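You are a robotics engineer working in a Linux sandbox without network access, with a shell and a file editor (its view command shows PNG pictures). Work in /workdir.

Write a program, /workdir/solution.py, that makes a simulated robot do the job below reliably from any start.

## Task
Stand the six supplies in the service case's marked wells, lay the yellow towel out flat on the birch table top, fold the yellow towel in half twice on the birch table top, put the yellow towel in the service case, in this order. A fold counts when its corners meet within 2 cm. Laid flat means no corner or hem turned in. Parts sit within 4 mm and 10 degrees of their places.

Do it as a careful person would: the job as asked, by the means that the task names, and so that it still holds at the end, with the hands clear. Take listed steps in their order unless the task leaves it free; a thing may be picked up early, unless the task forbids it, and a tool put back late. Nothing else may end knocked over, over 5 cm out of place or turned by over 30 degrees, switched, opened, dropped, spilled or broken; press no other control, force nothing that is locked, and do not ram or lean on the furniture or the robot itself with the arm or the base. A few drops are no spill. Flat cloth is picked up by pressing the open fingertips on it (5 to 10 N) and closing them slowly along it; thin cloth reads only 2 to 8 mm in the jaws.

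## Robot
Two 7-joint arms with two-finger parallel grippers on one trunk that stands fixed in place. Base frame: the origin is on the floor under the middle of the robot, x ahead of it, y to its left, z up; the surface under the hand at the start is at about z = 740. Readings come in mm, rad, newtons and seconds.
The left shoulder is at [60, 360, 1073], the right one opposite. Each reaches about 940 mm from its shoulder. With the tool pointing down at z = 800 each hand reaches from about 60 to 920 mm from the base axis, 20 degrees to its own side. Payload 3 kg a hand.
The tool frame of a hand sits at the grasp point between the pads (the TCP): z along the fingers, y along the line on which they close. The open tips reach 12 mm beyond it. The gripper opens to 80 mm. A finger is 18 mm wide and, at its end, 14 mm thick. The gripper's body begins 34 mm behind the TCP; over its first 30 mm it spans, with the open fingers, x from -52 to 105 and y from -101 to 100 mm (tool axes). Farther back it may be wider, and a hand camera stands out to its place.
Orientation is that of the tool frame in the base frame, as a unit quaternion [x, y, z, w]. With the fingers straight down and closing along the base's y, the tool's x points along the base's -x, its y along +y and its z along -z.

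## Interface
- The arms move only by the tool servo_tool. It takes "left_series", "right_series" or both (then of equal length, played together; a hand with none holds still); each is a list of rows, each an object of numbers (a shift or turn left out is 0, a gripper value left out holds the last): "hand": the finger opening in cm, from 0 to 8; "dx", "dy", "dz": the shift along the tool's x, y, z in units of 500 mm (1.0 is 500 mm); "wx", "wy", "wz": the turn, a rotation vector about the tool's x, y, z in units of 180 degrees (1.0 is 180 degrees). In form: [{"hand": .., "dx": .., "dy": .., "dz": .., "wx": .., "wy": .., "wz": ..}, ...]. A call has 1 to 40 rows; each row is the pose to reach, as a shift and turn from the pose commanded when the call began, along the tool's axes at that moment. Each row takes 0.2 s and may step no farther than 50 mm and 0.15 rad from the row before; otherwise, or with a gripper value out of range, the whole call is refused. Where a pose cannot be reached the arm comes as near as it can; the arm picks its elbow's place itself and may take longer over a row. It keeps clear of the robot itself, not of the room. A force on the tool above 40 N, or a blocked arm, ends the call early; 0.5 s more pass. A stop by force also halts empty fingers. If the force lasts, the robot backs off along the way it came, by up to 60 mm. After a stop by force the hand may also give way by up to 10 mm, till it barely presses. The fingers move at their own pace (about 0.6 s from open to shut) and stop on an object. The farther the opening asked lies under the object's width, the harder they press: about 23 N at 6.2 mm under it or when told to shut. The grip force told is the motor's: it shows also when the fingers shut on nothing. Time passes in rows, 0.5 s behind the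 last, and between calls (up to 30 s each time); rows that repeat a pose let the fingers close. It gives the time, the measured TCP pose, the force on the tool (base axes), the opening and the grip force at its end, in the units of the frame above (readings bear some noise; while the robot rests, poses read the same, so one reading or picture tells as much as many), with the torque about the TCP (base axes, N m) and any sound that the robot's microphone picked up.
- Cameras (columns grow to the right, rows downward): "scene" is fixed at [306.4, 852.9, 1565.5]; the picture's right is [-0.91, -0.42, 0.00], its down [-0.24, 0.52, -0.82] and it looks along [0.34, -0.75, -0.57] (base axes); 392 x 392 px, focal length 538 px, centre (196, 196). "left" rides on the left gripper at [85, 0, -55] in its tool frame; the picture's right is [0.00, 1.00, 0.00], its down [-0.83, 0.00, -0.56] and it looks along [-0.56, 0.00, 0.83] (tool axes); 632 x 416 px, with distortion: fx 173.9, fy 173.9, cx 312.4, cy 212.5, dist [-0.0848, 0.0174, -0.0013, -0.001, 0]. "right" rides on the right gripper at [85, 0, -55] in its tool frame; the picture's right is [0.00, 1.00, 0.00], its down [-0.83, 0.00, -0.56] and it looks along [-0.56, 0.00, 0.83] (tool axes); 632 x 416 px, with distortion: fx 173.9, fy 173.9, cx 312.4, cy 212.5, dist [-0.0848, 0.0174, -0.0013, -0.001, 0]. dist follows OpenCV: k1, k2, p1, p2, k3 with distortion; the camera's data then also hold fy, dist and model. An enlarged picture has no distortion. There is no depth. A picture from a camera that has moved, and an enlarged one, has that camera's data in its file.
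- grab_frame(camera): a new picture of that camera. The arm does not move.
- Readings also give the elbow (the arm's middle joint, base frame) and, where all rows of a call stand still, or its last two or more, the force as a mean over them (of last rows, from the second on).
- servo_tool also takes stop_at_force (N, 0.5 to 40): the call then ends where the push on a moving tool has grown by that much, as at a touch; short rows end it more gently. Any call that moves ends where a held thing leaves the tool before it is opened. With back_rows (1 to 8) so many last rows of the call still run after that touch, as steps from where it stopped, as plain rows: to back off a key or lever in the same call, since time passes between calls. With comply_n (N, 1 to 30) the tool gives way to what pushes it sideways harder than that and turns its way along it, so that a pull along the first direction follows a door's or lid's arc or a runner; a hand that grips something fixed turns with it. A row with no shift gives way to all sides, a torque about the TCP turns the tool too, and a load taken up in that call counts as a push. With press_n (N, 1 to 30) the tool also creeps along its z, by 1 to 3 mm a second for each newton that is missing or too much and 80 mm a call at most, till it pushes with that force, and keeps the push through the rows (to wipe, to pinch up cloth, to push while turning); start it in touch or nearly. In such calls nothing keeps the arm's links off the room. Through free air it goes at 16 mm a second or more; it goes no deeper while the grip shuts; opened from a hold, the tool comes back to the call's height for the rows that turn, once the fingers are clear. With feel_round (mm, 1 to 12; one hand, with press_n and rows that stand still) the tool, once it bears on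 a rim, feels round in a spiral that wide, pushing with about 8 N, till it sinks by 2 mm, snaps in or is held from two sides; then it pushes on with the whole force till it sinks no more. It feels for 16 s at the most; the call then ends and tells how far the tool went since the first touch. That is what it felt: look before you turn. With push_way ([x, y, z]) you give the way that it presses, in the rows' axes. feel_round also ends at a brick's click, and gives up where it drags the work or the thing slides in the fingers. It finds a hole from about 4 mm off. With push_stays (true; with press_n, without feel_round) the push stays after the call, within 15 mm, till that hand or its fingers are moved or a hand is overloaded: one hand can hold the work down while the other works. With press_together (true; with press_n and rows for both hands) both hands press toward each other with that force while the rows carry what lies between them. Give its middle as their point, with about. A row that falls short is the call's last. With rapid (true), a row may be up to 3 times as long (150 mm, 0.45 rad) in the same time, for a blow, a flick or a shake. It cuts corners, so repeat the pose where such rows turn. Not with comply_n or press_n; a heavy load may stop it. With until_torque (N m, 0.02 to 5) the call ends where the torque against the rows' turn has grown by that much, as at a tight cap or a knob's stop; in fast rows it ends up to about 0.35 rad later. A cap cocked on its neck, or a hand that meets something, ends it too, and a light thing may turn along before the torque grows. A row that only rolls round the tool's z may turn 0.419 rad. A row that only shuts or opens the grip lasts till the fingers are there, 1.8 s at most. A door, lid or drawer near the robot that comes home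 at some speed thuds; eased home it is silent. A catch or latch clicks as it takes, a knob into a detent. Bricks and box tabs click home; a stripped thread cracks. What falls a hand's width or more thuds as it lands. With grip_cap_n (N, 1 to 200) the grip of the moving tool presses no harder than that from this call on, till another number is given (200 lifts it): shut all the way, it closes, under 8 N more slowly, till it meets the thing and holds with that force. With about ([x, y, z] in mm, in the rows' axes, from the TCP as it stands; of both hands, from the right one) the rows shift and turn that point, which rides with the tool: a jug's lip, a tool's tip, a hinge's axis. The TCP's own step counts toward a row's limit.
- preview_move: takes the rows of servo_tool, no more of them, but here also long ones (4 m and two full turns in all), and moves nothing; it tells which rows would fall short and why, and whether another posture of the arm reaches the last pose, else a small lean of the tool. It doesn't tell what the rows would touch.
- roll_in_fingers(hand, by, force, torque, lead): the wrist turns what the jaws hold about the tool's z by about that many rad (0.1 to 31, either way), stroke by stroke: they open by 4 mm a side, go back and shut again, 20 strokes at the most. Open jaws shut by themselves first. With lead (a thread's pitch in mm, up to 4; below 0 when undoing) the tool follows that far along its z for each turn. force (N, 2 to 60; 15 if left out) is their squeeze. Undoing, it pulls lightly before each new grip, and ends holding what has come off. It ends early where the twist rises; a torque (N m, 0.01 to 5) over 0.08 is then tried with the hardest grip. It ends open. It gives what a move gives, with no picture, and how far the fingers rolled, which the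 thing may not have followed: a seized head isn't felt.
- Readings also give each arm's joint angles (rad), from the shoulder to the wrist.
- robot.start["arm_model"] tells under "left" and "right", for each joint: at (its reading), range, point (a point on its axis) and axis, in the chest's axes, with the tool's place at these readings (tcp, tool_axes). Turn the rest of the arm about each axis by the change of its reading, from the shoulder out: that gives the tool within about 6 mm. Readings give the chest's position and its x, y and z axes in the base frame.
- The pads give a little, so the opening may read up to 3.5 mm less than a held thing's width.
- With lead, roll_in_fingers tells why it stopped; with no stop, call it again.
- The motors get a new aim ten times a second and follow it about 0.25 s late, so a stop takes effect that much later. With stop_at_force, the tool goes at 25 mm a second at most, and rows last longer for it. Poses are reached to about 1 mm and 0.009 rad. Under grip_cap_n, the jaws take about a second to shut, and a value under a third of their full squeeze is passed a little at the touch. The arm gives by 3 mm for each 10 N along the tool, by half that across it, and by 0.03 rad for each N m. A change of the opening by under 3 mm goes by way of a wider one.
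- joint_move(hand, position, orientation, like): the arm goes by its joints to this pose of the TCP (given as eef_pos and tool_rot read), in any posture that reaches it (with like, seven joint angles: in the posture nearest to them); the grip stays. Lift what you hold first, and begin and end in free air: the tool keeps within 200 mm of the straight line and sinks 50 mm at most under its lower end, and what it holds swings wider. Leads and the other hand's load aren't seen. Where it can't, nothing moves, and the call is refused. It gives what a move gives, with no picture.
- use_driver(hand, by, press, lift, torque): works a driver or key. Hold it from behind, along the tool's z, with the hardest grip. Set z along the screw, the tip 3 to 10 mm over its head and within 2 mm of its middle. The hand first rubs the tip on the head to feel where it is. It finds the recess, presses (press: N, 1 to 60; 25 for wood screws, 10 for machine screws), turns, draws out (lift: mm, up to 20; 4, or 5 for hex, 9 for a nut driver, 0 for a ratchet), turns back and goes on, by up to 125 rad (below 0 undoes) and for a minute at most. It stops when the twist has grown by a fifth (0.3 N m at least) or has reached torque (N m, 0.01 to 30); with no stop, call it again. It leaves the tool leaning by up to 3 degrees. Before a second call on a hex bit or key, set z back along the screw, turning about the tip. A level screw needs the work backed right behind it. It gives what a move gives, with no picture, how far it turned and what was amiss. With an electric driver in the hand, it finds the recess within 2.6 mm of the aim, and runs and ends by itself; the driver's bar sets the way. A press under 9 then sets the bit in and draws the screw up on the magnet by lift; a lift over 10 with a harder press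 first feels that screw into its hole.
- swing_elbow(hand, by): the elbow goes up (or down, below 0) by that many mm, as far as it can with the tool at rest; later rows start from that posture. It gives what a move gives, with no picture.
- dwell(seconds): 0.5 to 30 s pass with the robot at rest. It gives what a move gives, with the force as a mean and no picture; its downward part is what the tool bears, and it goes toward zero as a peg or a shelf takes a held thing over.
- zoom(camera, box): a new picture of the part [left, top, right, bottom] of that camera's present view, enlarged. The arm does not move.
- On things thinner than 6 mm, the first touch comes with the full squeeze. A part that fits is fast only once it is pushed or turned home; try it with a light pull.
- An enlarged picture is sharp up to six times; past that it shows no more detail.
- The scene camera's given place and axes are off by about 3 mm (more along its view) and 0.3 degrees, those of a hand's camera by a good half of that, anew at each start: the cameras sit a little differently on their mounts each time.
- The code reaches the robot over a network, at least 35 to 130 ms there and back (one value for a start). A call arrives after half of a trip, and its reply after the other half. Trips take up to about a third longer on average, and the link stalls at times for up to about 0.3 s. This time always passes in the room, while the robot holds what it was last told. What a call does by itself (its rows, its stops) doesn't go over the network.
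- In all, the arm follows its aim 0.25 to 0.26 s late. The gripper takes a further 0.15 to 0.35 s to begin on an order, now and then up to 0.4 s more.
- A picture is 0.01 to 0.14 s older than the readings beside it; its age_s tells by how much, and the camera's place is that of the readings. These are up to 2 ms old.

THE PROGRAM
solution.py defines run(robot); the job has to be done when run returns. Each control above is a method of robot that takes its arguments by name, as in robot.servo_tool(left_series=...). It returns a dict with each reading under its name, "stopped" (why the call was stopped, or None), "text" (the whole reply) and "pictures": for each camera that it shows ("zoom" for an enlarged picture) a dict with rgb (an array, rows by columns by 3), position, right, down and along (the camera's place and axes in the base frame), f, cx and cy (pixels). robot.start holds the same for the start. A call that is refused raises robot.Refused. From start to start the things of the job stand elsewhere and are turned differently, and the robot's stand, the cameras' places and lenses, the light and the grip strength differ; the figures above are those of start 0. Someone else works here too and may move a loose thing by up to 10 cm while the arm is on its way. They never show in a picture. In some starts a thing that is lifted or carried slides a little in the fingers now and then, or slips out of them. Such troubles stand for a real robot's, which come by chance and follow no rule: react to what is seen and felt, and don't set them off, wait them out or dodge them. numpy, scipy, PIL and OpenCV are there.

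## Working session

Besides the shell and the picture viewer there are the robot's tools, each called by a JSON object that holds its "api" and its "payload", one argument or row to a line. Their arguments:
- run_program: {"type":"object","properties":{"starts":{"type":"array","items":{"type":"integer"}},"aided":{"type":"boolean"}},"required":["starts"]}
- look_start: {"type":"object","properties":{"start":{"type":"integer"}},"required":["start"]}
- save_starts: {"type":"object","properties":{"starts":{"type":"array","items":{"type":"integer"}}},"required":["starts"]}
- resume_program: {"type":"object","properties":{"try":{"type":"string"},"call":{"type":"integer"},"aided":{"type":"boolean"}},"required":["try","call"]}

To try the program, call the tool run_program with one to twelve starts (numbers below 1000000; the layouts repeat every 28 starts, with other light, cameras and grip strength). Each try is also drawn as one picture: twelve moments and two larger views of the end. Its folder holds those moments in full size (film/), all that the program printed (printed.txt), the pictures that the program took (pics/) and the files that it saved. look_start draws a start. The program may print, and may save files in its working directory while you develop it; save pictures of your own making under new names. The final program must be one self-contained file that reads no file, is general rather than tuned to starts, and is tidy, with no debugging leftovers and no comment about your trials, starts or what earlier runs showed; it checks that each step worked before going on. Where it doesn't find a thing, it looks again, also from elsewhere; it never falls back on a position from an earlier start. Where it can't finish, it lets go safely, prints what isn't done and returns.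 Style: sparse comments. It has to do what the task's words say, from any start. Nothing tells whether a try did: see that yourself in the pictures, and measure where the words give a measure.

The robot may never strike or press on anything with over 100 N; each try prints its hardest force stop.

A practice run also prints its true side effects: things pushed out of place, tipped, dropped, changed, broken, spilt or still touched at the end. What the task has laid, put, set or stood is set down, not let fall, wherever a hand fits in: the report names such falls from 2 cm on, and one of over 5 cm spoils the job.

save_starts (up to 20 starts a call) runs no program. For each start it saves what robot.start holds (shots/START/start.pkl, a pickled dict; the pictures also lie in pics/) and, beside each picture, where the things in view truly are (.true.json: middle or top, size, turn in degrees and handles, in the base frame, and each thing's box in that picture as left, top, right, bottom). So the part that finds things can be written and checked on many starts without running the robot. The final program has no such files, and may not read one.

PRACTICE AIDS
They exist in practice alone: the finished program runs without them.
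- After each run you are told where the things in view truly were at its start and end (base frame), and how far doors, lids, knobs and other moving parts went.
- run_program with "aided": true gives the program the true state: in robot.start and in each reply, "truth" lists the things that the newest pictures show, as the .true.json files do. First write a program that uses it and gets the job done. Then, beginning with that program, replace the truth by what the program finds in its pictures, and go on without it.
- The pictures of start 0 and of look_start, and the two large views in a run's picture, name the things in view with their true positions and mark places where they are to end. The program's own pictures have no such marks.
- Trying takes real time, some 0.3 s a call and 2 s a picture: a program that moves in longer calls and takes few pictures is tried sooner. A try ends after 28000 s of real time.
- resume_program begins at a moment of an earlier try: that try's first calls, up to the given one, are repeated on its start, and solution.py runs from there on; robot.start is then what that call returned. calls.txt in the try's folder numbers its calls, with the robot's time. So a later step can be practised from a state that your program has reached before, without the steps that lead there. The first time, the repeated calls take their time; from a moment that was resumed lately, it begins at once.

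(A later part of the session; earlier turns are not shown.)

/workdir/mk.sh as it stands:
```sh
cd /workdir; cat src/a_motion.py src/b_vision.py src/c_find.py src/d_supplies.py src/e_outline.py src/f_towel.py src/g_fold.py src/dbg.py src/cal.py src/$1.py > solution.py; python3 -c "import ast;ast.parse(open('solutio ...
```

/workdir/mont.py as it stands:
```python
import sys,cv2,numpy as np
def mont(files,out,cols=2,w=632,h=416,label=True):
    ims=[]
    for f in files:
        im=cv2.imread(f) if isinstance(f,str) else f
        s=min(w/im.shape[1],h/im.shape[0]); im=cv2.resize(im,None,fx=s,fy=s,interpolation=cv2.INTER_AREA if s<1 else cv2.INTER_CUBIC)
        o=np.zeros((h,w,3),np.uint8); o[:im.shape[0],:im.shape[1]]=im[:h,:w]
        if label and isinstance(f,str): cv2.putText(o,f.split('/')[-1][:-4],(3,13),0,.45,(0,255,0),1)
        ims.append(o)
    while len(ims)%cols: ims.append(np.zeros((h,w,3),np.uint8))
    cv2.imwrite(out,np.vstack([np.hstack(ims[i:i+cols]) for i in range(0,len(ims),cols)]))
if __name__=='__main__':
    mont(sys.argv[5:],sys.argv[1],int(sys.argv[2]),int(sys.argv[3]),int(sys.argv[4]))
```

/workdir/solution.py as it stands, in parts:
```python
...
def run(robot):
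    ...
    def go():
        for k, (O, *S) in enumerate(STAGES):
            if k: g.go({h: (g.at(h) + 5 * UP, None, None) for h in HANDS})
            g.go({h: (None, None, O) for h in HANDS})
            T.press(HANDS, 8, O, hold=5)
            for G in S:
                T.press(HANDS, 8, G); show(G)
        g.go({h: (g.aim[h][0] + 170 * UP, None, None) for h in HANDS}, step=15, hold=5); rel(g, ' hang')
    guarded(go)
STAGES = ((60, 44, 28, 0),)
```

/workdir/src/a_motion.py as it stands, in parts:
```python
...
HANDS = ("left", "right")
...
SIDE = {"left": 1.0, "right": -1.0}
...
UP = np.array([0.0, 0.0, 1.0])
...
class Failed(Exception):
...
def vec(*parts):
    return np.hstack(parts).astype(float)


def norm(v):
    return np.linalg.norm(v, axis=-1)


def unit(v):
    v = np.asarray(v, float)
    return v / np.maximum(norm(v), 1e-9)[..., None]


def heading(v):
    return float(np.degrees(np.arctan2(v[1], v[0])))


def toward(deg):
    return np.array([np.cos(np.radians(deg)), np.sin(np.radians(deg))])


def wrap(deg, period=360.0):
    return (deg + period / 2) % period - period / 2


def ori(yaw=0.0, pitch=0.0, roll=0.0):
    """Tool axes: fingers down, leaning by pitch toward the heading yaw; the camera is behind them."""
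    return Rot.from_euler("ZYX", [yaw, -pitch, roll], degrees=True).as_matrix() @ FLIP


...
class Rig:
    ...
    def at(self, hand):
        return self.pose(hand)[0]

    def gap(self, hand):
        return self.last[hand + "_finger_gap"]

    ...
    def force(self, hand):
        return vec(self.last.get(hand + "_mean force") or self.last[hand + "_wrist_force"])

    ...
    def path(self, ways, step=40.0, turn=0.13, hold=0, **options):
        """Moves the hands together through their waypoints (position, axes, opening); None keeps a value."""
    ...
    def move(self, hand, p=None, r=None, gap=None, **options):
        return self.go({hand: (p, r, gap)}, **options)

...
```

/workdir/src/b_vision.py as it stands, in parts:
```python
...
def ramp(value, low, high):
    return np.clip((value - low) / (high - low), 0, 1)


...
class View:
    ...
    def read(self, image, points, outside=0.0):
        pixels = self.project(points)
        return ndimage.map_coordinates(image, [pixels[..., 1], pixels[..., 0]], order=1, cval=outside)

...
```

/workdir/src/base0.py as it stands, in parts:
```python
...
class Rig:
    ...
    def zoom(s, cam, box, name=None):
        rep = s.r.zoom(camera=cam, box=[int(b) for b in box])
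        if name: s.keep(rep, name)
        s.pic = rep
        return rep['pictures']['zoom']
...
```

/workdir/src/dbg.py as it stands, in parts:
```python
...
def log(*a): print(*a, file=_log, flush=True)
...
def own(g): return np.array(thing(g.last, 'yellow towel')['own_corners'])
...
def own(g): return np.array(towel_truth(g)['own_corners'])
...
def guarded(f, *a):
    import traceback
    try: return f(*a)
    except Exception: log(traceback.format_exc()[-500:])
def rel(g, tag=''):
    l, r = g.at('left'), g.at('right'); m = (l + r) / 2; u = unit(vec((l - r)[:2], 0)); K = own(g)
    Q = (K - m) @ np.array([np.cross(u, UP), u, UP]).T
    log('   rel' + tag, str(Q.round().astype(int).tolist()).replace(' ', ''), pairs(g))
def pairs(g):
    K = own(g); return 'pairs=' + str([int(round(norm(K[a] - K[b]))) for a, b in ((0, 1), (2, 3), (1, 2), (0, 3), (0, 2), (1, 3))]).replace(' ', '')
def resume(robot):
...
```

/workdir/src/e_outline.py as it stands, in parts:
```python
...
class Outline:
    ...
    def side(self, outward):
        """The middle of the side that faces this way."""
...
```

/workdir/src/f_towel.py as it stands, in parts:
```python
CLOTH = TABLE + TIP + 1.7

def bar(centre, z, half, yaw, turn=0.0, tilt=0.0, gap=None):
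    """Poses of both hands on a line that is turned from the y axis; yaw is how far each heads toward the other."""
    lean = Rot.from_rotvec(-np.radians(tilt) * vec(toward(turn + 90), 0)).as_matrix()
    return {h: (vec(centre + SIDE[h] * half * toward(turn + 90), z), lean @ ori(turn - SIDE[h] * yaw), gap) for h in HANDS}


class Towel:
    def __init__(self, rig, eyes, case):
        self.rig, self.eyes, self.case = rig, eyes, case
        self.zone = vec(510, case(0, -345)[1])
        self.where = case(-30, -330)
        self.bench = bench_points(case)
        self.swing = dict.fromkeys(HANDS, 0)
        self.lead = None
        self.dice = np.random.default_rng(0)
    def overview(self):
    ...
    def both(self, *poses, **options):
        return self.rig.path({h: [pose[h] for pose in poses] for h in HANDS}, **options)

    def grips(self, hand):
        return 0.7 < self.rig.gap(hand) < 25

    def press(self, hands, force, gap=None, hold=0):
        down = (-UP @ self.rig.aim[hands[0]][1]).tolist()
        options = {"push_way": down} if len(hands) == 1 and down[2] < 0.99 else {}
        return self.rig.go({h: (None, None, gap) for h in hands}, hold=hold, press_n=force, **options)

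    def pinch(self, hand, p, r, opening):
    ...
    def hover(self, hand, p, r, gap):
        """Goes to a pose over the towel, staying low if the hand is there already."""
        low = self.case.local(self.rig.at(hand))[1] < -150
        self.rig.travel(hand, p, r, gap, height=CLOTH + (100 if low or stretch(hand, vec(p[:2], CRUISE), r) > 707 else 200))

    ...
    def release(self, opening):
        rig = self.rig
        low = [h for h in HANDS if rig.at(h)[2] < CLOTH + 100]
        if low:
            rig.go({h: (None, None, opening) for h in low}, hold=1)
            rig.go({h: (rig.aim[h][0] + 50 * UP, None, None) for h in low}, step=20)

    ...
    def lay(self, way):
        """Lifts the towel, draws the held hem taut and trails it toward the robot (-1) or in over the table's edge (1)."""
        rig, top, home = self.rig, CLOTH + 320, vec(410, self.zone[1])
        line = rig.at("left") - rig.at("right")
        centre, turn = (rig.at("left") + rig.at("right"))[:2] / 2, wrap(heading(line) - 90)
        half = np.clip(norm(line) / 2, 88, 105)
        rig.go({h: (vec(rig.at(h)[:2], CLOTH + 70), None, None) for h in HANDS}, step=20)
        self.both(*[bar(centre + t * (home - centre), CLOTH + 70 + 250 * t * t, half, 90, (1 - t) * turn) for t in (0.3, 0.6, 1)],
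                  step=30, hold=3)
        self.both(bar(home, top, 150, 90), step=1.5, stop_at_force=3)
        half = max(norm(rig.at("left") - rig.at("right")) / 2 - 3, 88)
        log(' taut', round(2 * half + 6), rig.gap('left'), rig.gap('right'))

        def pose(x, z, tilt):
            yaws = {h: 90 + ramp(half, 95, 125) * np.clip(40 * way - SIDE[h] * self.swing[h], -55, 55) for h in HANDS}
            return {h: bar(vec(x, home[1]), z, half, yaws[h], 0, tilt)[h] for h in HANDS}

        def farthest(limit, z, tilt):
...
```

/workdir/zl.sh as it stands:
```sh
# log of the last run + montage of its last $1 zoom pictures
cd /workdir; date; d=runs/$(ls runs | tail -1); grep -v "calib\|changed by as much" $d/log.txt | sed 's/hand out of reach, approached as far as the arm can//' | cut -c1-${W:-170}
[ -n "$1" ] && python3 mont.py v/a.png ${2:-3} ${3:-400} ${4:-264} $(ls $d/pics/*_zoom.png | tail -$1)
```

View /workdir/v/a.png

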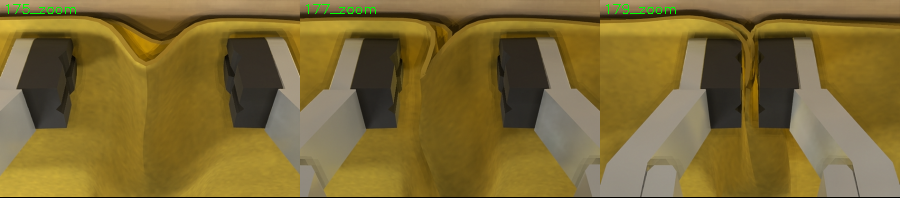

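```bash
cd /workdir
python3 - <<'EOF'
s=open('src/f_towel.py').read()
a=s.index('def bar('); b=s.index('class Towel')
s=s[:a]+'''def bar(centre, z, half, turn=0.0, tilt=0.0, gap=None, yaws=(90, 90), leans=(0, 0)):
    """Both hands on a line that is turned from the y axis; yaws and leans point their fingers toward each other."""
    swing = Rot.from_rotvec(-np.radians(tilt) * vec(toward(turn + 90), 0)).as_matrix()
    return {h: (vec(centre + SIDE[h] * half * toward(turn + 90), z), swing @ ori(turn - SIDE[h] * yaw, lean), gap)
            for h, yaw, lean in zip(HANDS, yaws, leans)}


'''+s[b:]
s=s.replace("half, 90, (1 - t) * turn)","half, (1 - t) * turn)").replace("bar(home, top, 150, 90)","bar(home, top, 150)")
s=s.replace('''            yaws = {h: 90 + ramp(half, 95, 125) * np.clip(40 * way - SIDE[h] * self.swing[h], -55, 55) for h in HANDS}
            return {h: bar(vec(x, home[1]), z, half, yaws[h], 0, tilt)[h] for h in HANDS}
''','''            yaws = [90 + ramp(half, 95, 125) * np.clip(40 * way - SIDE[h] * self.swing[h], -55, 55) for h in HANDS]
            return bar(vec(x, home[1]), z, half, 0, tilt, yaws=yaws)
''')
open('src/f_towel.py','w').write(s)
EOF
cat > src/g_fold.py <<'EOF'
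class Folder(Towel):
    def gather(self, poses, opening, force):
        """Both hands come down on the cloth and pinch up a ridge between them."""
        rig = self.rig
        for hand in HANDS[::-1]:
            self.hover(hand, poses[hand][0] + 60 * UP + 25 * poses[hand][1][:, 0], poses[hand][1], opening)
        self.both(*[{h: (p + z * UP, r, opening) for h, (p, r, *_) in poses.items()} for z in (45, 6)], step=20)
        for _ in range(3):
            self.press(HANDS, force, opening, hold=5)
            if not self.press(HANDS, force, 0):
                break
        log(' gather', [(rig.at(h) - poses[h][0]).round(1).tolist() for h in HANDS], [rig.gap(h) for h in HANDS]); rel(rig)
        return all(self.grips(h) for h in HANDS)

    def span(self):
        left, right = self.rig.aim["left"][0], self.rig.aim["right"][0]
        return (left + right)[:2] / 2, norm(left - right) / 2, wrap(heading(left - right) - 90)

    def comb(self, end, lean):
        """Lifts the ridge and draws the hanging halves in over the table's edge, so that their hems trail."""
        centre, half, turn = self.span()
        edge, y = self.case(-375, 0)[0], np.clip(self.case(0, -43)[1], -50, 150)

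        def pose(x, z, tilt=0):
            return bar(vec(edge + x, y), CLOTH + z, half, 0, tilt, leans=(lean, lean))

        self.both(bar(centre, CLOTH + 190, half, turn, leans=(lean, lean)), step=20)
        self.both(bar(vec(edge + 150, centre[1]), CLOTH + 190, half, leans=(lean, lean)), pose(150, 190), pose(-41, 180, -15),
                  step=25, hold=5); rel(self.rig, ' hang')
        self.both(pose(-41, 76, -15), pose(74, 31, -10), pose(end, 6), step=12); rel(self.rig, ' land')
        self.where = vec(edge + end - 55, y)
        return pose(end, 4)

    def halve(self, outline):
        sides = {h: outline.side(vec(0, SIDE[h])) for h in HANDS}
        if not self.gather({h: (vec(s.tip + 16 * s.inward, CLOTH), ori(heading(s.inward))) for h, s in sides.items()}, 48, 6):
            return False
        rest = self.comb(195, 0)
        self.both(*[{h: (p + by, r, 30) for h, (p, r, _) in rest.items()} for by in ((0, 0, 2), (0, 0, 2), (0, 0, 2), (42, 0, 5), (42, 0, 60))], step=10)
        return True

    def quarter(self, outline):
        spine, hems = outline.side(vec(1, 0)), outline.side(vec(-1, 0))
        line = heading(spine.tip - hems.tip)
        poses = bar((spine.tip + hems.tip) / 2 + 3.5 * toward(line), CLOTH + 2, max(norm(spine.tip - hems.tip) / 2 - 10.5, 66),
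                    line - 90, leans=(7, 7))
        if not self.gather(poses, 60, 8):
            return False
        self.rest = self.comb(170, 7)
        self.release(24)
        return True

    def pack(self):
        if not self.gather(self.rest, 40, 3):
            return False
        centre, half, turn = self.span()

        def pose(x, z, tilt):
            return bar(self.case(x, -46), CLOTH + z, half, 0, tilt, leans=(2, 12))

        self.both(bar(centre, CLOTH + 215, half, turn, leans=(7, 7)), step=20)
        self.both(pose(-200, 215, 10), pose(135, 215, 30), step=20, hold=5); rel(self.rig, ' hang')
        self.both(pose(135, 155, 30), pose(90, 125, 30), pose(20, 70, 25), pose(-40, 32, 15), pose(-62, 14, 12), step=12); rel(self.rig, ' land')
        self.release(20)
        self.where = self.case(0, -43)
        return True


EOF
cat > src/e12.py <<'EOF'
def run(robot):
    robot, g, e, case = resume(robot)
    T = Folder(g, e, case)
    def go():
        T.where = own(g)[:, :2].mean(0)
        T.halve(T.overview())
        o = T.overview(); log(pairs(g))
        T.quarter(o)
        o = T.overview(); log(pairs(g))
    guarded(go)
EOF
sh mk.sh e12
```

```text
(no output)
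```

{"api": "resume_program", "payload": {
  "try": "046_start4",
  "call": 94,
  "aided": true
}}

```text
start 4: the program ran to its end; ended at 273 s after 32 calls; force stops 0; side effects: call towel on the floor; picture: runs/056_start4/film.png
truly, at the start (base frame, mm): air duster can middle [796.0, -143.0, 789.0], turned 12.0 degrees; screen cleaner bottle middle [811.0, 134.0, 781.0], turned -53.0 degrees; foam swab tube middle [826.0, 222.0, 782.0], turned -25.0 degrees; thermal paste jar middle [760.0, 75.0, 763.0], turned -78.0 degrees; fan oil bottle middle [777.0, 15.0, 773.0], turned 127.0 degrees; solder coil tube middle [784.0, -43.0, 776.0], turned 68.0 degrees; yellow towel middle [615.0, -237.0, 760.0], its own corners [[726.0, -203.0, 745.0], [685.0, -253.0, 741.0], [579.0, -325.0, 741.0], [537.0, -125.0, 759.0]], 25% lying open; birch table top top [661.0, 15.0, 740.0], turned 90.0 degrees; service case top [621.0, 47.0, 747.0], turned 90.0 degrees; service case middle [621.0, 90.0, 756.0], turned -90.0 degrees; tube shield middle [739.0, 305.0, 771.0], turned -90.0 degrees; fuse cap middle [683.0, 305.0, 753.0], turned -90.0 degrees; amplifier knob middle [627.0, 305.0, 749.0], turned -110.0 degrees; amplifier knob middle [571.0, 305.0, 749.0], turned -65.0 degrees; tube shield middle [795.0, 305.0, 771.0], turned -90.0 degrees; amplifier knob middle [627.0, 365.0, 749.0], turned -30.0 degrees
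truly, at the end (base frame, mm): air duster can middle [796.0, -143.0, 789.0], turned 12.0 degrees; screen cleaner bottle middle [811.0, 134.0, 781.0], turned -53.0 degrees; foam swab tube middle [826.0, 222.0, 782.0], turned -25.0 degrees; thermal paste jar middle [760.0, 75.0, 763.0], turned -78.0 degrees; fan oil bottle middle [777.0, 15.0, 773.0], turned 127.0 degrees; solder coil tube middle [784.0, -43.0, 776.0], turned 68.0 degrees; yellow towel middle [204.0, 243.0, 18.0], its own corners [[134.0, 177.0, 73.0], [305.0, 349.0, 11.0], [221.0, 362.0, 1.0], [151.0, 165.0, 59.0]], 28% lying open; birch table top top [661.0, 15.0, 740.0], turned 90.0 degrees; service case top [621.0, 47.0, 747.0], turned 90.0 degrees; blue t-shirt middle [506.0, -604.0, 781.0], its own corners (two of the hem, then the upper outer ends) [[370.0, -560.0, 742.0], [506.0, -586.0, 741.0], [420.0, -680.0, 743.0], [436.0, -525.0, 741.0]], the middle of its top edge [645.0, -612.0, 749.0], 13% lying open; amplifier knob middle [571.0, 305.0, 749.0], turned -65.0 degrees; amplifier knob middle [571.0, 365.0, 749.0], turned -130.0 degrees; amplifier knob middle [627.0, 305.0, 749.0], turned -110.0 degrees; amplifier knob middle [627.0, 365.0, 749.0], turned -30.0 degrees; fuse cap middle [683.0, 305.0, 753.0], turned -90.0 degrees; service case middle [621.0, 90.0, 756.0], turned -90.0 degrees
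```

```bash
cd /workdir && sh zl.sh; d=runs/$(ls runs | tail -1); python3 mont.py v/a.png 2 500 330 $(ls $d/pics/*_zoom.png | tail -3 | sed -n '1p;3p')
```

```text
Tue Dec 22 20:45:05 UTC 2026
view[7] t=215.5 area=0.947 own=[[686,-106,749],[677,-408,754],[390,-434,746],[385,-120,749]] open=0.94 top=759.0 
 gather [[0.6, -1.4, 0.0], [0.9, 0.4, 0.3]] [3.3, 2.9]
   rel [[135,166,-9],[135,-144,0],[-132,-164,-8],[-132,152,-5]] pairs=[310,316,268,268,426,398]
   rel hang [[7,162,-151],[22,-143,-146],[-9,-159,-152],[-17,155,-148]] pairs=[305,314,36,25,321,300]
   [17] left : row 3 (row 3: the arm would meet the robot's body; short by 14.0 mm and 0.0 rad)
   rel land [[-1,167,-144],[16,-138,-156],[-11,-154,-160],[-26,160,-139]] pairs=[306,315,32,26,322,302]
   [18] left : row 1 (row 1: the arm would meet the robot's body; short by 10.0 mm and 0.017 rad)
Traceback (most recent call last):
  File "solution.py", line 1235, in guarded
    try: return f(*a)
                ~^^^^
  File "solution.py", line 1261, in go
    o = T.overview(); log(pairs(g))
  File "solution.py", line 904, in overview
    raise Failed("the towel was not found")
<run_path>.Failed: the towel was not found
```

View /workdir/v/a.png

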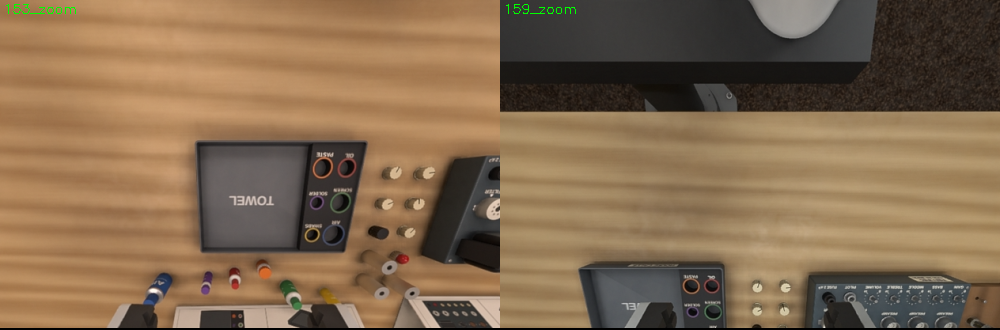

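```bash
cd /workdir && python3 - <<'EOF'
s=open('src/f_towel.py').read()
s=s.replace('''        return self.rig.path({h: [pose[h] for pose in poses] for h in HANDS}, **options)
''','''        self.rig.path({h: [pose[h] for pose in poses] for h in HANDS}, **options)
        return all(norm(self.rig.at(h) - poses[-1][h][0]) < 12 for h in HANDS)
''')
open('src/f_towel.py','w').write(s)
s=open('src/g_fold.py').read()
s=s.replace("np.clip(self.case(0, -43)[1], -50, 150)","min(self.case(0, 10)[1], 0)")
s=s.replace("pose(-41, 180, -15)","pose(-36, 180, -28)")
s=s.replace("        self.both(pose(-41, 76, -15), pose(74, 31, -10), pose(end, 6), step=12); rel(self.rig, ' land')\n","        if not self.both(pose(-36, 76, -28), pose(74, 36, -15), pose(end, 6), step=12):\n            raise Failed('out of reach')\n        rel(self.rig, ' land')\n")
open('src/g_fold.py','w').write(s)
EOF
sh mk.sh e12
```

```text
(no output)
```

{"api": "resume_program", "payload": {
  "try": "046_start4",
  "call": 94,
  "aided": true
}}

```text
start 4: the program ran to its end; ended at 314 s after 39 calls; force stops 0; side effects: none; picture: runs/057_start4/film.png
truly, at the start (base frame, mm): air duster can middle [796.0, -143.0, 789.0], turned 12.0 degrees; screen cleaner bottle middle [811.0, 134.0, 781.0], turned -53.0 degrees; foam swab tube middle [826.0, 222.0, 782.0], turned -25.0 degrees; thermal paste jar middle [760.0, 75.0, 763.0], turned -78.0 degrees; fan oil bottle middle [777.0, 15.0, 773.0], turned 127.0 degrees; solder coil tube middle [784.0, -43.0, 776.0], turned 68.0 degrees; yellow towel middle [615.0, -237.0, 760.0], its own corners [[726.0, -203.0, 745.0], [685.0, -253.0, 741.0], [579.0, -325.0, 741.0], [537.0, -125.0, 759.0]], 25% lying open; birch table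 top top [661.0, 15.0, 740.0], turned 90.0 degrees; service case top [621.0, 47.0, 747.0], turned 90.0 degrees; service case middle [621.0, 90.0, 756.0], turned -90.0 degrees; tube shield middle [739.0, 305.0, 771.0], turned -90.0 degrees; fuse cap middle [683.0, 305.0, 753.0], turned -90.0 degrees; amplifier knob middle [627.0, 305.0, 749.0], turned -110.0 degrees; amplifier knob middle [571.0, 305.0, 749.0], turned -65.0 degrees; tube shield middle [795.0, 305.0, 771.0], turned -90.0 degrees; amplifier knob middle [627.0, 365.0, 749.0], turned -30.0 degrees
truly, at the end (base frame, mm): air duster can middle [796.0, -143.0, 789.0], turned 12.0 degrees; screen cleaner bottle middle [811.0, 134.0, 781.0], turned -53.0 degrees; foam swab tube middle [826.0, 222.0, 782.0], turned -25.0 degrees; thermal paste jar middle [760.0, 75.0, 763.0], turned -78.0 degrees; fan oil bottle middle [777.0, 15.0, 773.0], turned 127.0 degrees; solder coil tube middle [784.0, -43.0, 776.0], turned 68.0 degrees; yellow towel middle [344.0, 3.0, 747.0], its own corners [[242.0, 4.0, 756.0], [225.0, -4.0, 746.0], [295.0, -112.0, 741.0], [293.0, -75.0, 746.0]], 32% lying open; birch table top top [661.0, 15.0, 740.0], turned 90.0 degrees; service case top [621.0, 47.0, 747.0], turned 90.0 degrees; tube amplifier chassis middle [641.0, 565.0, 799.0], turned -90.0 degrees; service case middle [621.0, 90.0, 756.0], turned -90.0 degrees; amplifier knob middle [571.0, 365.0, 749.0], turned -130.0 degrees; amplifier knob middle [627.0, 365.0, 749.0], turned -30.0 degrees; preamp tube middle [649.0, 777.0, 782.0], turned -10.0 degrees; amplifier knob middle [571.0, 305.0, 749.0], turned -65.0 degrees; power tube middle [703.0, 777.0, 796.0], turned -125.0 degrees
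```

```bash
cd /workdir && sh zl.sh; d=runs/$(ls runs | tail -1); python3 mont.py v/a.png 2 500 330 $(ls $d/pics/*_zoom.png | tail -3 | sed -n '1p;3p')
```

```text
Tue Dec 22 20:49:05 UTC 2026
view[7] t=215.5 area=0.947 own=[[686,-106,749],[677,-408,754],[390,-434,746],[385,-120,749]] open=0.94 top=759.0 
 gather [[0.8, -2.0, -0.1], [0.6, 0.3, -0.1]] [2.7, 2.8]
   rel [[135,167,-9],[135,-143,0],[-134,-163,-9],[-134,152,-5]] pairs=[310,315,270,270,426,399]
   rel hang [[13,162,-149],[16,-140,-148],[-14,-159,-149],[-27,154,-143]] pairs=[302,313,35,41,321,298]
   rel land [[-140,162,-19],[-141,-152,-19],[-140,-160,-12],[-138,156,-11]] pairs=[314,316,11,10,322,308]
view[22] t=264.1 area=0.499 own=[[301,162,741],[300,-152,741],[301,-160,749],[303,156,748]] open=0.5 top=751.0 
pairs=[314,316,11,9,322,308]
 gather [[-0.6, -0.6, -1.2], [2.1, -0.0, 0.2]] [4.2, 12.1]
   rel [[-142,-70,-14],[134,-84,-14],[138,-87,-8],[-130,-71,-8]] pairs=[276,268,8,14,281,264]
   rel hang [[9,4,-187],[11,-10,-204],[4,-107,-137],[-29,-75,-134]] pairs=[22,46,118,102,122,103]
   rel land [[-174,4,-5],[-190,-5,-13],[-120,-112,-19],[-122,-75,-14]] pairs=[20,37,129,94,128,98]
view[39] t=313.7 area=0.320 own=[[242,4,756],[225,-4,746],[295,-112,741],[293,-75,746]] open=0.32 top=769.0 
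pairs=[21,37,129,95,128,98]
```

View /workdir/v/a.png

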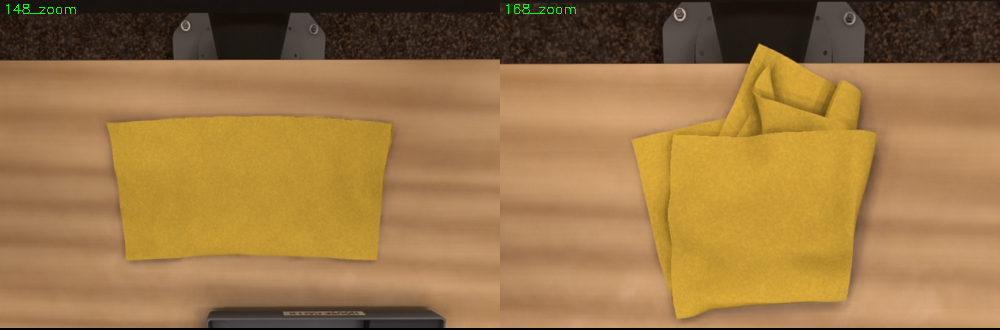

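```bash
cd /workdir && sed -n 116,124p runs/057_start4/calls.txt | tr '\n' ';'; cat > src/e13.py <<'EOF'
def run(robot):
    robot, g, e, case = resume(robot)
    T = Folder(g, e, case)
    K0 = own(g)
    def show(tag):
        d = (own(g) - K0)[:, 1] * [-1, 1, 1, -1]
        log(tag, f'c0c1 {d[0]:.0f}+{d[1]:.0f} c3c2 {d[3]:.0f}+{d[2]:.0f}', [g.gap(h) for h in HANDS], g.last['time_s'])
        robot.zoom(camera='right', box=[242, 230, 382, 320])
    def go():
        T.press(HANDS, 8, 60, hold=5)
        for G in (44, 28, 0):
            T.press(HANDS, 8, G); show(G)
        g.go({h: (g.aim[h][0] + 30 * UP, None, None) for h in HANDS}, step=15, hold=3); show('up')
        g.go({h: (g.aim[h][0] + 140 * UP, None, None) for h in HANDS}, step=15, hold=5); rel(g, ' hang')
    guarded(go)
EOF
sh mk.sh e13
```

```text
116 264.3 s zoom;117 266.4 s servo_tool;118 267.8 s servo_tool;119 274.0 s servo_tool;120 277.8 s joint_move;121 279.2 s servo_tool;122 282.0 s servo_tool;123 283.8 s servo_tool;124 287.5 s servo_tool;
```

{"api": "resume_program", "payload": {
  "try": "057_start4",
  "call": 122,
  "aided": true
}}

```text
start 4: the program ran to its end; ended at 298 s after 14 calls; force stops 0; side effects: call towel is still touched; picture: runs/058_start4/film.png
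truly, at the start (base frame, mm): air duster can middle [796.0, -143.0, 789.0], turned 12.0 degrees; screen cleaner bottle middle [811.0, 134.0, 781.0], turned -53.0 degrees; foam swab tube middle [826.0, 222.0, 782.0], turned -25.0 degrees; thermal paste jar middle [760.0, 75.0, 763.0], turned -78.0 degrees; fan oil bottle middle [777.0, 15.0, 773.0], turned 127.0 degrees; solder coil tube middle [784.0, -43.0, 776.0], turned 68.0 degrees; yellow towel middle [615.0, -237.0, 760.0], its own corners [[726.0, -203.0, 745.0], [685.0, -253.0, 741.0], [579.0, -325.0, 741.0], [537.0, -125.0, 759.0]], 25% lying open; birch table top top [661.0, 15.0, 740.0], turned 90.0 degrees; service case top [621.0, 47.0, 747.0], turned 90.0 degrees; service case middle [621.0, 90.0, 756.0], turned -90.0 degrees; tube shield middle [739.0, 305.0, 771.0], turned -90.0 degrees; fuse cap middle [683.0, 305.0, 753.0], turned -90.0 degrees; amplifier knob middle [627.0, 305.0, 749.0], turned -110.0 degrees; amplifier knob middle [571.0, 305.0, 749.0], turned -65.0 degrees; tube shield middle [795.0, 305.0, 771.0], turned -90.0 degrees; amplifier knob middle [627.0, 365.0, 749.0], turned -30.0 degrees
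truly, at the end (base frame, mm): air duster can middle [796.0, -143.0, 789.0], turned 12.0 degrees; screen cleaner bottle middle [811.0, 134.0, 781.0], turned -53.0 degrees; foam swab tube middle [826.0, 222.0, 782.0], turned -25.0 degrees; thermal paste jar middle [760.0, 75.0, 763.0], turned -78.0 degrees; fan oil bottle middle [777.0, 15.0, 773.0], turned 127.0 degrees; solder coil tube middle [784.0, -43.0, 776.0], turned 68.0 degrees; yellow towel middle [379.0, -1.0, 836.0], its own corners [[354.0, 13.0, 741.0], [343.0, -37.0, 741.0], [284.0, -21.0, 770.0], [305.0, 23.0, 783.0]], 10% lying open; birch table top top [661.0, 15.0, 740.0], turned 90.0 degrees; service case top [621.0, 47.0, 747.0], turned 90.0 degrees; service case middle [621.0, 90.0, 756.0], turned -90.0 degrees; amplifier knob middle [571.0, 305.0, 749.0], turned -65.0 degrees; amplifier knob middle [627.0, 305.0, 749.0], turned -110.0 degrees; fuse cap middle [683.0, 305.0, 753.0], turned -90.0 degrees; amplifier knob middle [571.0, 365.0, 749.0], turned -130.0 degrees; amplifier knob middle [627.0, 365.0, 749.0], turned -30.0 degrees; tube shield middle [739.0, 305.0, 771.0], turned -90.0 degrees
```

```bash
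cd /workdir && sh zl.sh 4 4 300 198
```

```text
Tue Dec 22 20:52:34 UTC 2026
44 c0c1 7+9 c3c2 8+10 [43.7, 43.7] 287.1
28 c0c1 14+17 c3c2 15+19 [27.9, 27.8] 289.8
0 c0c1 20+20 c3c2 26+24 [3.7, 12.3] 292.2
up c0c1 25+18 c3c2 31+21 [3.6, 11.8] 293.9
   rel hang [[-13,-22,-181],[37,-34,-181],[22,-93,-152],[-23,-71,-139]] pairs=[51,51,67,65,83,83]
```

View /workdir/v/a.png

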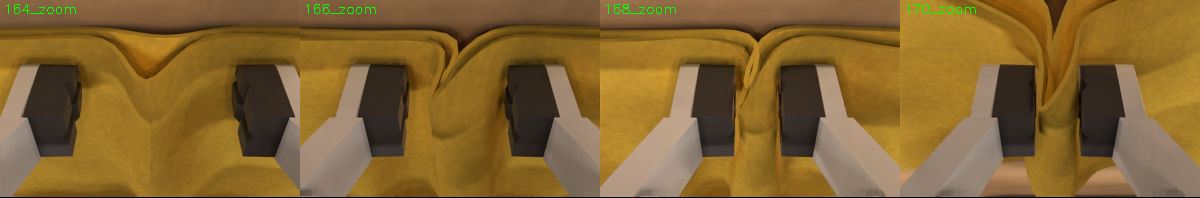

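```bash
cd /workdir && python3 - <<'EOF'
s=open('src/e13.py').read()
s=s.replace("(44, 28, 0):\n            T.press(HANDS, 8, G); show(G)\n","(28,):\n            T.press(HANDS, 8, G); show(G)\n        g.go({h: (g.at(h) + 1.5 * UP, None, None) for h in HANDS}, hold=1); show('free')\n        g.go({h: (None, None, 0) for h in HANDS}); show(0)\n")
open('src/e13.py','w').write(s)
EOF
sh mk.sh e13
```

```text
(no output)
```

{"api": "resume_program", "payload": {
  "try": "057_start4",
  "call": 122,
  "aided": true
}}

```text
start 4: the program ran to its end; ended at 297 s after 14 calls; force stops 0; side effects: call towel is still touched; picture: runs/059_start4/film.png
truly, at the start (base frame, mm): air duster can middle [796.0, -143.0, 789.0], turned 12.0 degrees; screen cleaner bottle middle [811.0, 134.0, 781.0], turned -53.0 degrees; foam swab tube middle [826.0, 222.0, 782.0], turned -25.0 degrees; thermal paste jar middle [760.0, 75.0, 763.0], turned -78.0 degrees; fan oil bottle middle [777.0, 15.0, 773.0], turned 127.0 degrees; solder coil tube middle [784.0, -43.0, 776.0], turned 68.0 degrees; yellow towel middle [615.0, -237.0, 760.0], its own corners [[726.0, -203.0, 745.0], [685.0, -253.0, 741.0], [579.0, -325.0, 741.0], [537.0, -125.0, 759.0]], 25% lying open; birch table top top [661.0, 15.0, 740.0], turned 90.0 degrees; service case top [621.0, 47.0, 747.0], turned 90.0 degrees; service case middle [621.0, 90.0, 756.0], turned -90.0 degrees; tube shield middle [739.0, 305.0, 771.0], turned -90.0 degrees; fuse cap middle [683.0, 305.0, 753.0], turned -90.0 degrees; amplifier knob middle [627.0, 305.0, 749.0], turned -110.0 degrees; amplifier knob middle [571.0, 305.0, 749.0], turned -65.0 degrees; tube shield middle [795.0, 305.0, 771.0],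 turned -90.0 degrees; amplifier knob middle [627.0, 365.0, 749.0], turned -30.0 degrees
truly, at the end (base frame, mm): air duster can middle [796.0, -143.0, 789.0], turned 12.0 degrees; screen cleaner bottle middle [811.0, 134.0, 781.0], turned -53.0 degrees; foam swab tube middle [826.0, 222.0, 782.0], turned -25.0 degrees; thermal paste jar middle [760.0, 75.0, 763.0], turned -78.0 degrees; fan oil bottle middle [777.0, 15.0, 773.0], turned 127.0 degrees; solder coil tube middle [784.0, -43.0, 776.0], turned 68.0 degrees; yellow towel middle [379.0, 0.0, 839.0], its own corners [[363.0, 7.0, 742.0], [347.0, -30.0, 741.0], [281.0, -23.0, 774.0], [306.0, 18.0, 785.0]], 9% lying open; birch table top top [661.0, 15.0, 740.0], turned 90.0 degrees; service case top [621.0, 47.0, 747.0], turned 90.0 degrees; service case middle [621.0, 90.0, 756.0], turned -90.0 degrees; amplifier knob middle [571.0, 305.0, 749.0], turned -65.0 degrees; amplifier knob middle [627.0, 305.0, 749.0], turned -110.0 degrees; fuse cap middle [683.0, 305.0, 753.0], turned -90.0 degrees; amplifier knob middle [571.0, 365.0, 749.0], turned -130.0 degrees; amplifier knob middle [627.0, 365.0, 749.0], turned -30.0 degrees; tube shield middle [739.0, 305.0, 771.0], turned -90.0 degrees
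```

```bash
cd /workdir && sh zl.sh 4 4 300 198
```

```text
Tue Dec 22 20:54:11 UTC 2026
28 c0c1 14+15 c3c2 15+18 [27.6, 27.8] 288.4
free c0c1 14+15 c3c2 16+18 [28.2, 27.5] 289.5
0 c0c1 21+16 c3c2 28+18 [3.5, 11.4] 291.8
up c0c1 27+16 c3c2 34+21 [3.5, 11.3] 293.5
   rel hang [[-6,-13,-184],[31,-30,-185],[23,-96,-152],[-18,-70,-141]] pairs=[40,49,74,72,93,77]
```

View /workdir/v/a.png

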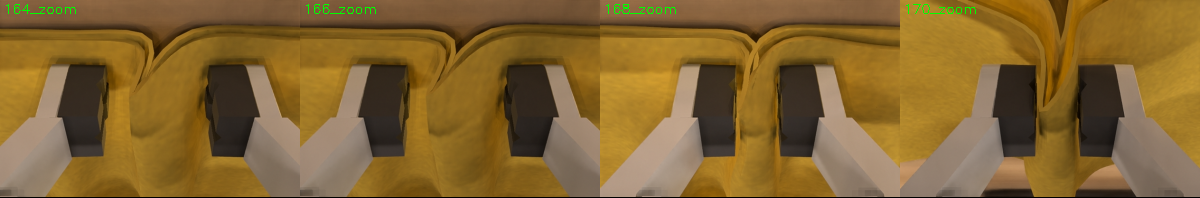

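```bash
cd /workdir
python3 - <<'EOF'
s=open('src/e13.py').read()
a=s.index("        T.press(HANDS, 8, 60, hold=5)"); b=s.index("        g.go({h: (g.aim[h][0] + 30")
s=s[:a]+'''        for k, (O, *S) in enumerate(STAGES):
            if k: g.go({h: (g.at(h) + 5 * UP, None, None) for h in HANDS})
            g.go({h: (None, None, O) for h in HANDS})
            T.press(HANDS, 8, O, hold=5)
            for G in S:
                T.press(HANDS, 8, G); show(G)
'''+s[b:]+"STAGES = ((80, 26), (72, 34, 0))\n"
s=s.replace("[242, 230, 382, 320]","[242, 230, 382, 350]")
open('src/e13.py','w').write(s)
EOF
sh mk.sh e13
```

```text
(no output)
```

{"api": "resume_program", "payload": {
  "try": "057_start4",
  "call": 122,
  "aided": true
}}

```text
start 4: the program ran to its end; ended at 307 s after 18 calls; force stops 0; side effects: call towel is still touched; picture: runs/060_start4/film.png
truly, at the start (base frame, mm): air duster can middle [796.0, -143.0, 789.0], turned 12.0 degrees; screen cleaner bottle middle [811.0, 134.0, 781.0], turned -53.0 degrees; foam swab tube middle [826.0, 222.0, 782.0], turned -25.0 degrees; thermal paste jar middle [760.0, 75.0, 763.0], turned -78.0 degrees; fan oil bottle middle [777.0, 15.0, 773.0], turned 127.0 degrees; solder coil tube middle [784.0, -43.0, 776.0], turned 68.0 degrees; yellow towel middle [615.0, -237.0, 760.0], its own corners [[726.0, -203.0, 745.0], [685.0, -253.0, 741.0], [579.0, -325.0, 741.0], [537.0, -125.0, 759.0]], 25% lying open; birch table top top [661.0, 15.0, 740.0], turned 90.0 degrees; service case top [621.0, 47.0, 747.0], turned 90.0 degrees; service case middle [621.0, 90.0, 756.0], turned -90.0 degrees; tube shield middle [739.0, 305.0, 771.0], turned -90.0 degrees; fuse cap middle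 [683.0, 305.0, 753.0], turned -90.0 degrees; amplifier knob middle [627.0, 305.0, 749.0], turned -110.0 degrees; amplifier knob middle [571.0, 305.0, 749.0], turned -65.0 degrees; tube shield middle [795.0, 305.0, 771.0], turned -90.0 degrees; amplifier knob middle [627.0, 365.0, 749.0], turned -30.0 degrees
truly, at the end (base frame, mm): air duster can middle [796.0, -143.0, 789.0], turned 12.0 degrees; screen cleaner bottle middle [811.0, 134.0, 781.0], turned -53.0 degrees; foam swab tube middle [826.0, 222.0, 782.0], turned -25.0 degrees; thermal paste jar middle [760.0, 75.0, 763.0], turned -78.0 degrees; fan oil bottle middle [777.0, 15.0, 773.0], turned 127.0 degrees; solder coil tube middle [784.0, -43.0, 776.0], turned 68.0 degrees; yellow towel middle [374.0, 2.0, 867.0], its own corners [[324.0, 3.0, 768.0], [303.0, 12.0, 803.0], [298.0, -15.0, 800.0], [317.0, 18.0, 786.0]], 7% lying open; birch table top top [661.0, 15.0, 740.0], turned 90.0 degrees; service case top [621.0, 47.0, 747.0], turned 90.0 degrees; service case middle [621.0, 90.0, 756.0], turned -90.0 degrees; amplifier knob middle [571.0, 305.0, 749.0], turned -65.0 degrees; amplifier knob middle [627.0, 305.0, 749.0], turned -110.0 degrees; fuse cap middle [683.0, 305.0, 753.0], turned -90.0 degrees; amplifier knob middle [571.0, 365.0, 749.0], turned -130.0 degrees; amplifier knob middle [627.0, 365.0, 749.0], turned -30.0 degrees; tube shield middle [739.0, 305.0, 771.0], turned -90.0 degrees
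```

```bash
cd /workdir && sh zl.sh 4 4 300 198
```

```text
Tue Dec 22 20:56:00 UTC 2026
26 c0c1 20+24 c3c2 26+29 [25.9, 25.9] 289.4
34 c0c1 33+40 c3c2 41+46 [33.9, 33.7] 295.9
0 c0c1 28+46 c3c2 37+52 [5.9, 6.8] 301.6
up c0c1 28+51 c3c2 37+57 [3.2, 6.6] 303.3
   rel hang [[-4,-53,-154],[-12,-74,-119],[14,-79,-122],[-19,-60,-136]] pairs=[42,41,27,24,45,23]
```

View /workdir/v/a.png

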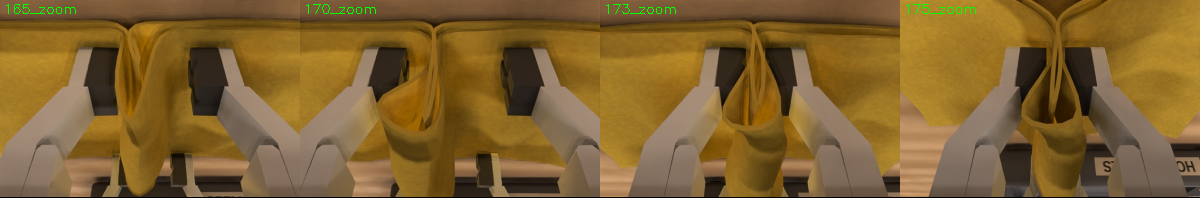

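```bash
cd /workdir
cat > src/e14.py <<'EOF'
def run(robot):
    robot, g, e, case = resume(robot)
    T = Folder(g, e, case); h = 'right'
    K0 = own(g)
    def show(tag):
        d = (own(g) - K0)[:, 1] * [-1, 1, 1, -1]
        log(tag, f'c0c1 {d[0]:.0f}+{d[1]:.0f} c3c2 {d[3]:.0f}+{d[2]:.0f}', g.gap(h), g.at(h), g.force(h), g.last['time_s'])
        robot.zoom(camera=h, box=[222, 100, 402, 340])
    def go():
        T.where = vec(380, 0)
        o = T.overview(); s = 1 if K0[:, 0].mean() < 380 else -1
        spine, hems = o.side(vec(s, 0)), o.side(vec(-s, 0))
        u = unit(hems.tip - spine.tip); W = norm(hems.tip - spine.tip); r = ori(heading(-u * s))
        p = vec(spine.tip + 9 * u, CLOTH + 1.5)
        T.hover(h, p + 50 * UP, r, 48); T.pinch(h, p, r, 48); show('spine')
        z = g.at(h)[2] + 2
        for d in np.linspace(9, W - 12, 6)[1:]:
            q = vec(spine.tip + d * u, z)
            g.path({h: [(vec(g.aim[h][0][:2], z + 3), r, 44), (None, None, 44), (q + 3 * UP, r, 44), (q, r, 44)]}, step=15)
            g.move(h, q, r, 10); show(round(d))
    guarded(go)
EOF
sh mk.sh e14
```

```text
(no output)
```

{"api": "resume_program", "payload": {
  "try": "057_start4",
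  "call": 116,
  "aided": true
}}

```text
start 4: the program ran to its end; ended at 292 s after 28 calls; force stops 0; side effects: call towel is still touched; picture: runs/061_start4/film.png
truly, at the start (base frame, mm): air duster can middle [796.0, -143.0, 789.0], turned 12.0 degrees; screen cleaner bottle middle [811.0, 134.0, 781.0], turned -53.0 degrees; foam swab tube middle [826.0, 222.0, 782.0], turned -25.0 degrees; thermal paste jar middle [760.0, 75.0, 763.0], turned -78.0 degrees; fan oil bottle middle [777.0, 15.0, 773.0], turned 127.0 degrees; solder coil tube middle [784.0, -43.0, 776.0], turned 68.0 degrees; yellow towel middle [615.0, -237.0, 760.0], its own corners [[726.0, -203.0, 745.0], [685.0, -253.0, 741.0], [579.0, -325.0, 741.0], [537.0, -125.0, 759.0]], 25% lying open; birch table top top [661.0, 15.0, 740.0], turned 90.0 degrees; service case top [621.0, 47.0, 747.0], turned 90.0 degrees; service case middle [621.0, 90.0, 756.0], turned -90.0 degrees; tube shield middle [739.0, 305.0, 771.0], turned -90.0 degrees; fuse cap middle [683.0, 305.0, 753.0], turned -90.0 degrees; amplifier knob middle [627.0, 305.0, 749.0], turned -110.0 degrees; amplifier knob middle [571.0, 305.0, 749.0], turned -65.0 degrees; tube shield middle [795.0, 305.0, 771.0], turned -90.0 degrees; amplifier knob middle [627.0, 365.0, 749.0], turned -30.0 degrees
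truly, at the end (base frame, mm): air duster can middle [796.0, -143.0, 789.0], turned 12.0 degrees; screen cleaner bottle middle [811.0, 134.0, 781.0], turned -53.0 degrees; foam swab tube middle [826.0, 222.0, 782.0], turned -25.0 degrees; thermal paste jar middle [760.0, 75.0, 763.0], turned -78.0 degrees; fan oil bottle middle [777.0, 15.0, 773.0], turned 127.0 degrees; solder coil tube middle [784.0, -43.0, 776.0], turned 68.0 degrees; yellow towel middle [373.0, 0.0, 746.0], its own corners [[300.0, 127.0, 741.0], [307.0, -125.0, 741.0], [306.0, -129.0, 748.0], [303.0, 121.0, 748.0]], 40% lying open; birch table top top [661.0, 15.0, 740.0], turned 90.0 degrees; service case top [621.0, 47.0, 747.0], turned 90.0 degrees; service case middle [621.0, 90.0, 756.0], turned -90.0 degrees; tube amplifier chassis middle [641.0, 565.0, 799.0], turned -90.0 degrees; amplifier knob middle [571.0, 365.0, 749.0], turned -130.0 degrees; amplifier knob middle [571.0, 305.0, 749.0], turned -65.0 degrees; amplifier knob middle [627.0, 365.0, 749.0], turned -30.0 degrees; preamp tube middle [649.0, 777.0, 782.0], turned -10.0 degrees; amplifier knob middle [627.0, 305.0, 749.0], turned -110.0 degrees
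```

```bash
cd /workdir && sh zl.sh 6 6 210 280
```

```text
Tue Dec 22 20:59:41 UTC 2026
view[7] t=267.1 area=0.499 own=[[301,162,741],[300,-152,741],[301,-160,749],[303,156,748]] open=0.5 top=751.0 
 pinch right [ 0. -0.  0.] [442.   2. 754.] 3.6
spine c0c1 2+2 c3c2 2+3 3.6 [442.4   1.7 754.5] [0.6 1.1 5.5] 275.8
36 c0c1 8+9 c3c2 9+10 8.5 [413.9   1.  755.2] [-0.2 -0.4  0.3] 279.4
63 c0c1 12+13 c3c2 14+15 8.6 [387.4   1.1 756. ] [0.  0.6 0.1] 282.4
90 c0c1 20+20 c3c2 21+24 9.4 [360.9   2.  756.6] [-0.3  0.7  0.3] 285.4
117 c0c1 25+24 c3c2 25+28 9.6 [334.4   1.4 756.8] [0.  0.1 0.5] 288.4
144 c0c1 35+27 c3c2 35+31 9.6 [307.7   0.9 757.3] [ 0.7 -0.2 -0.1] 291.4
```

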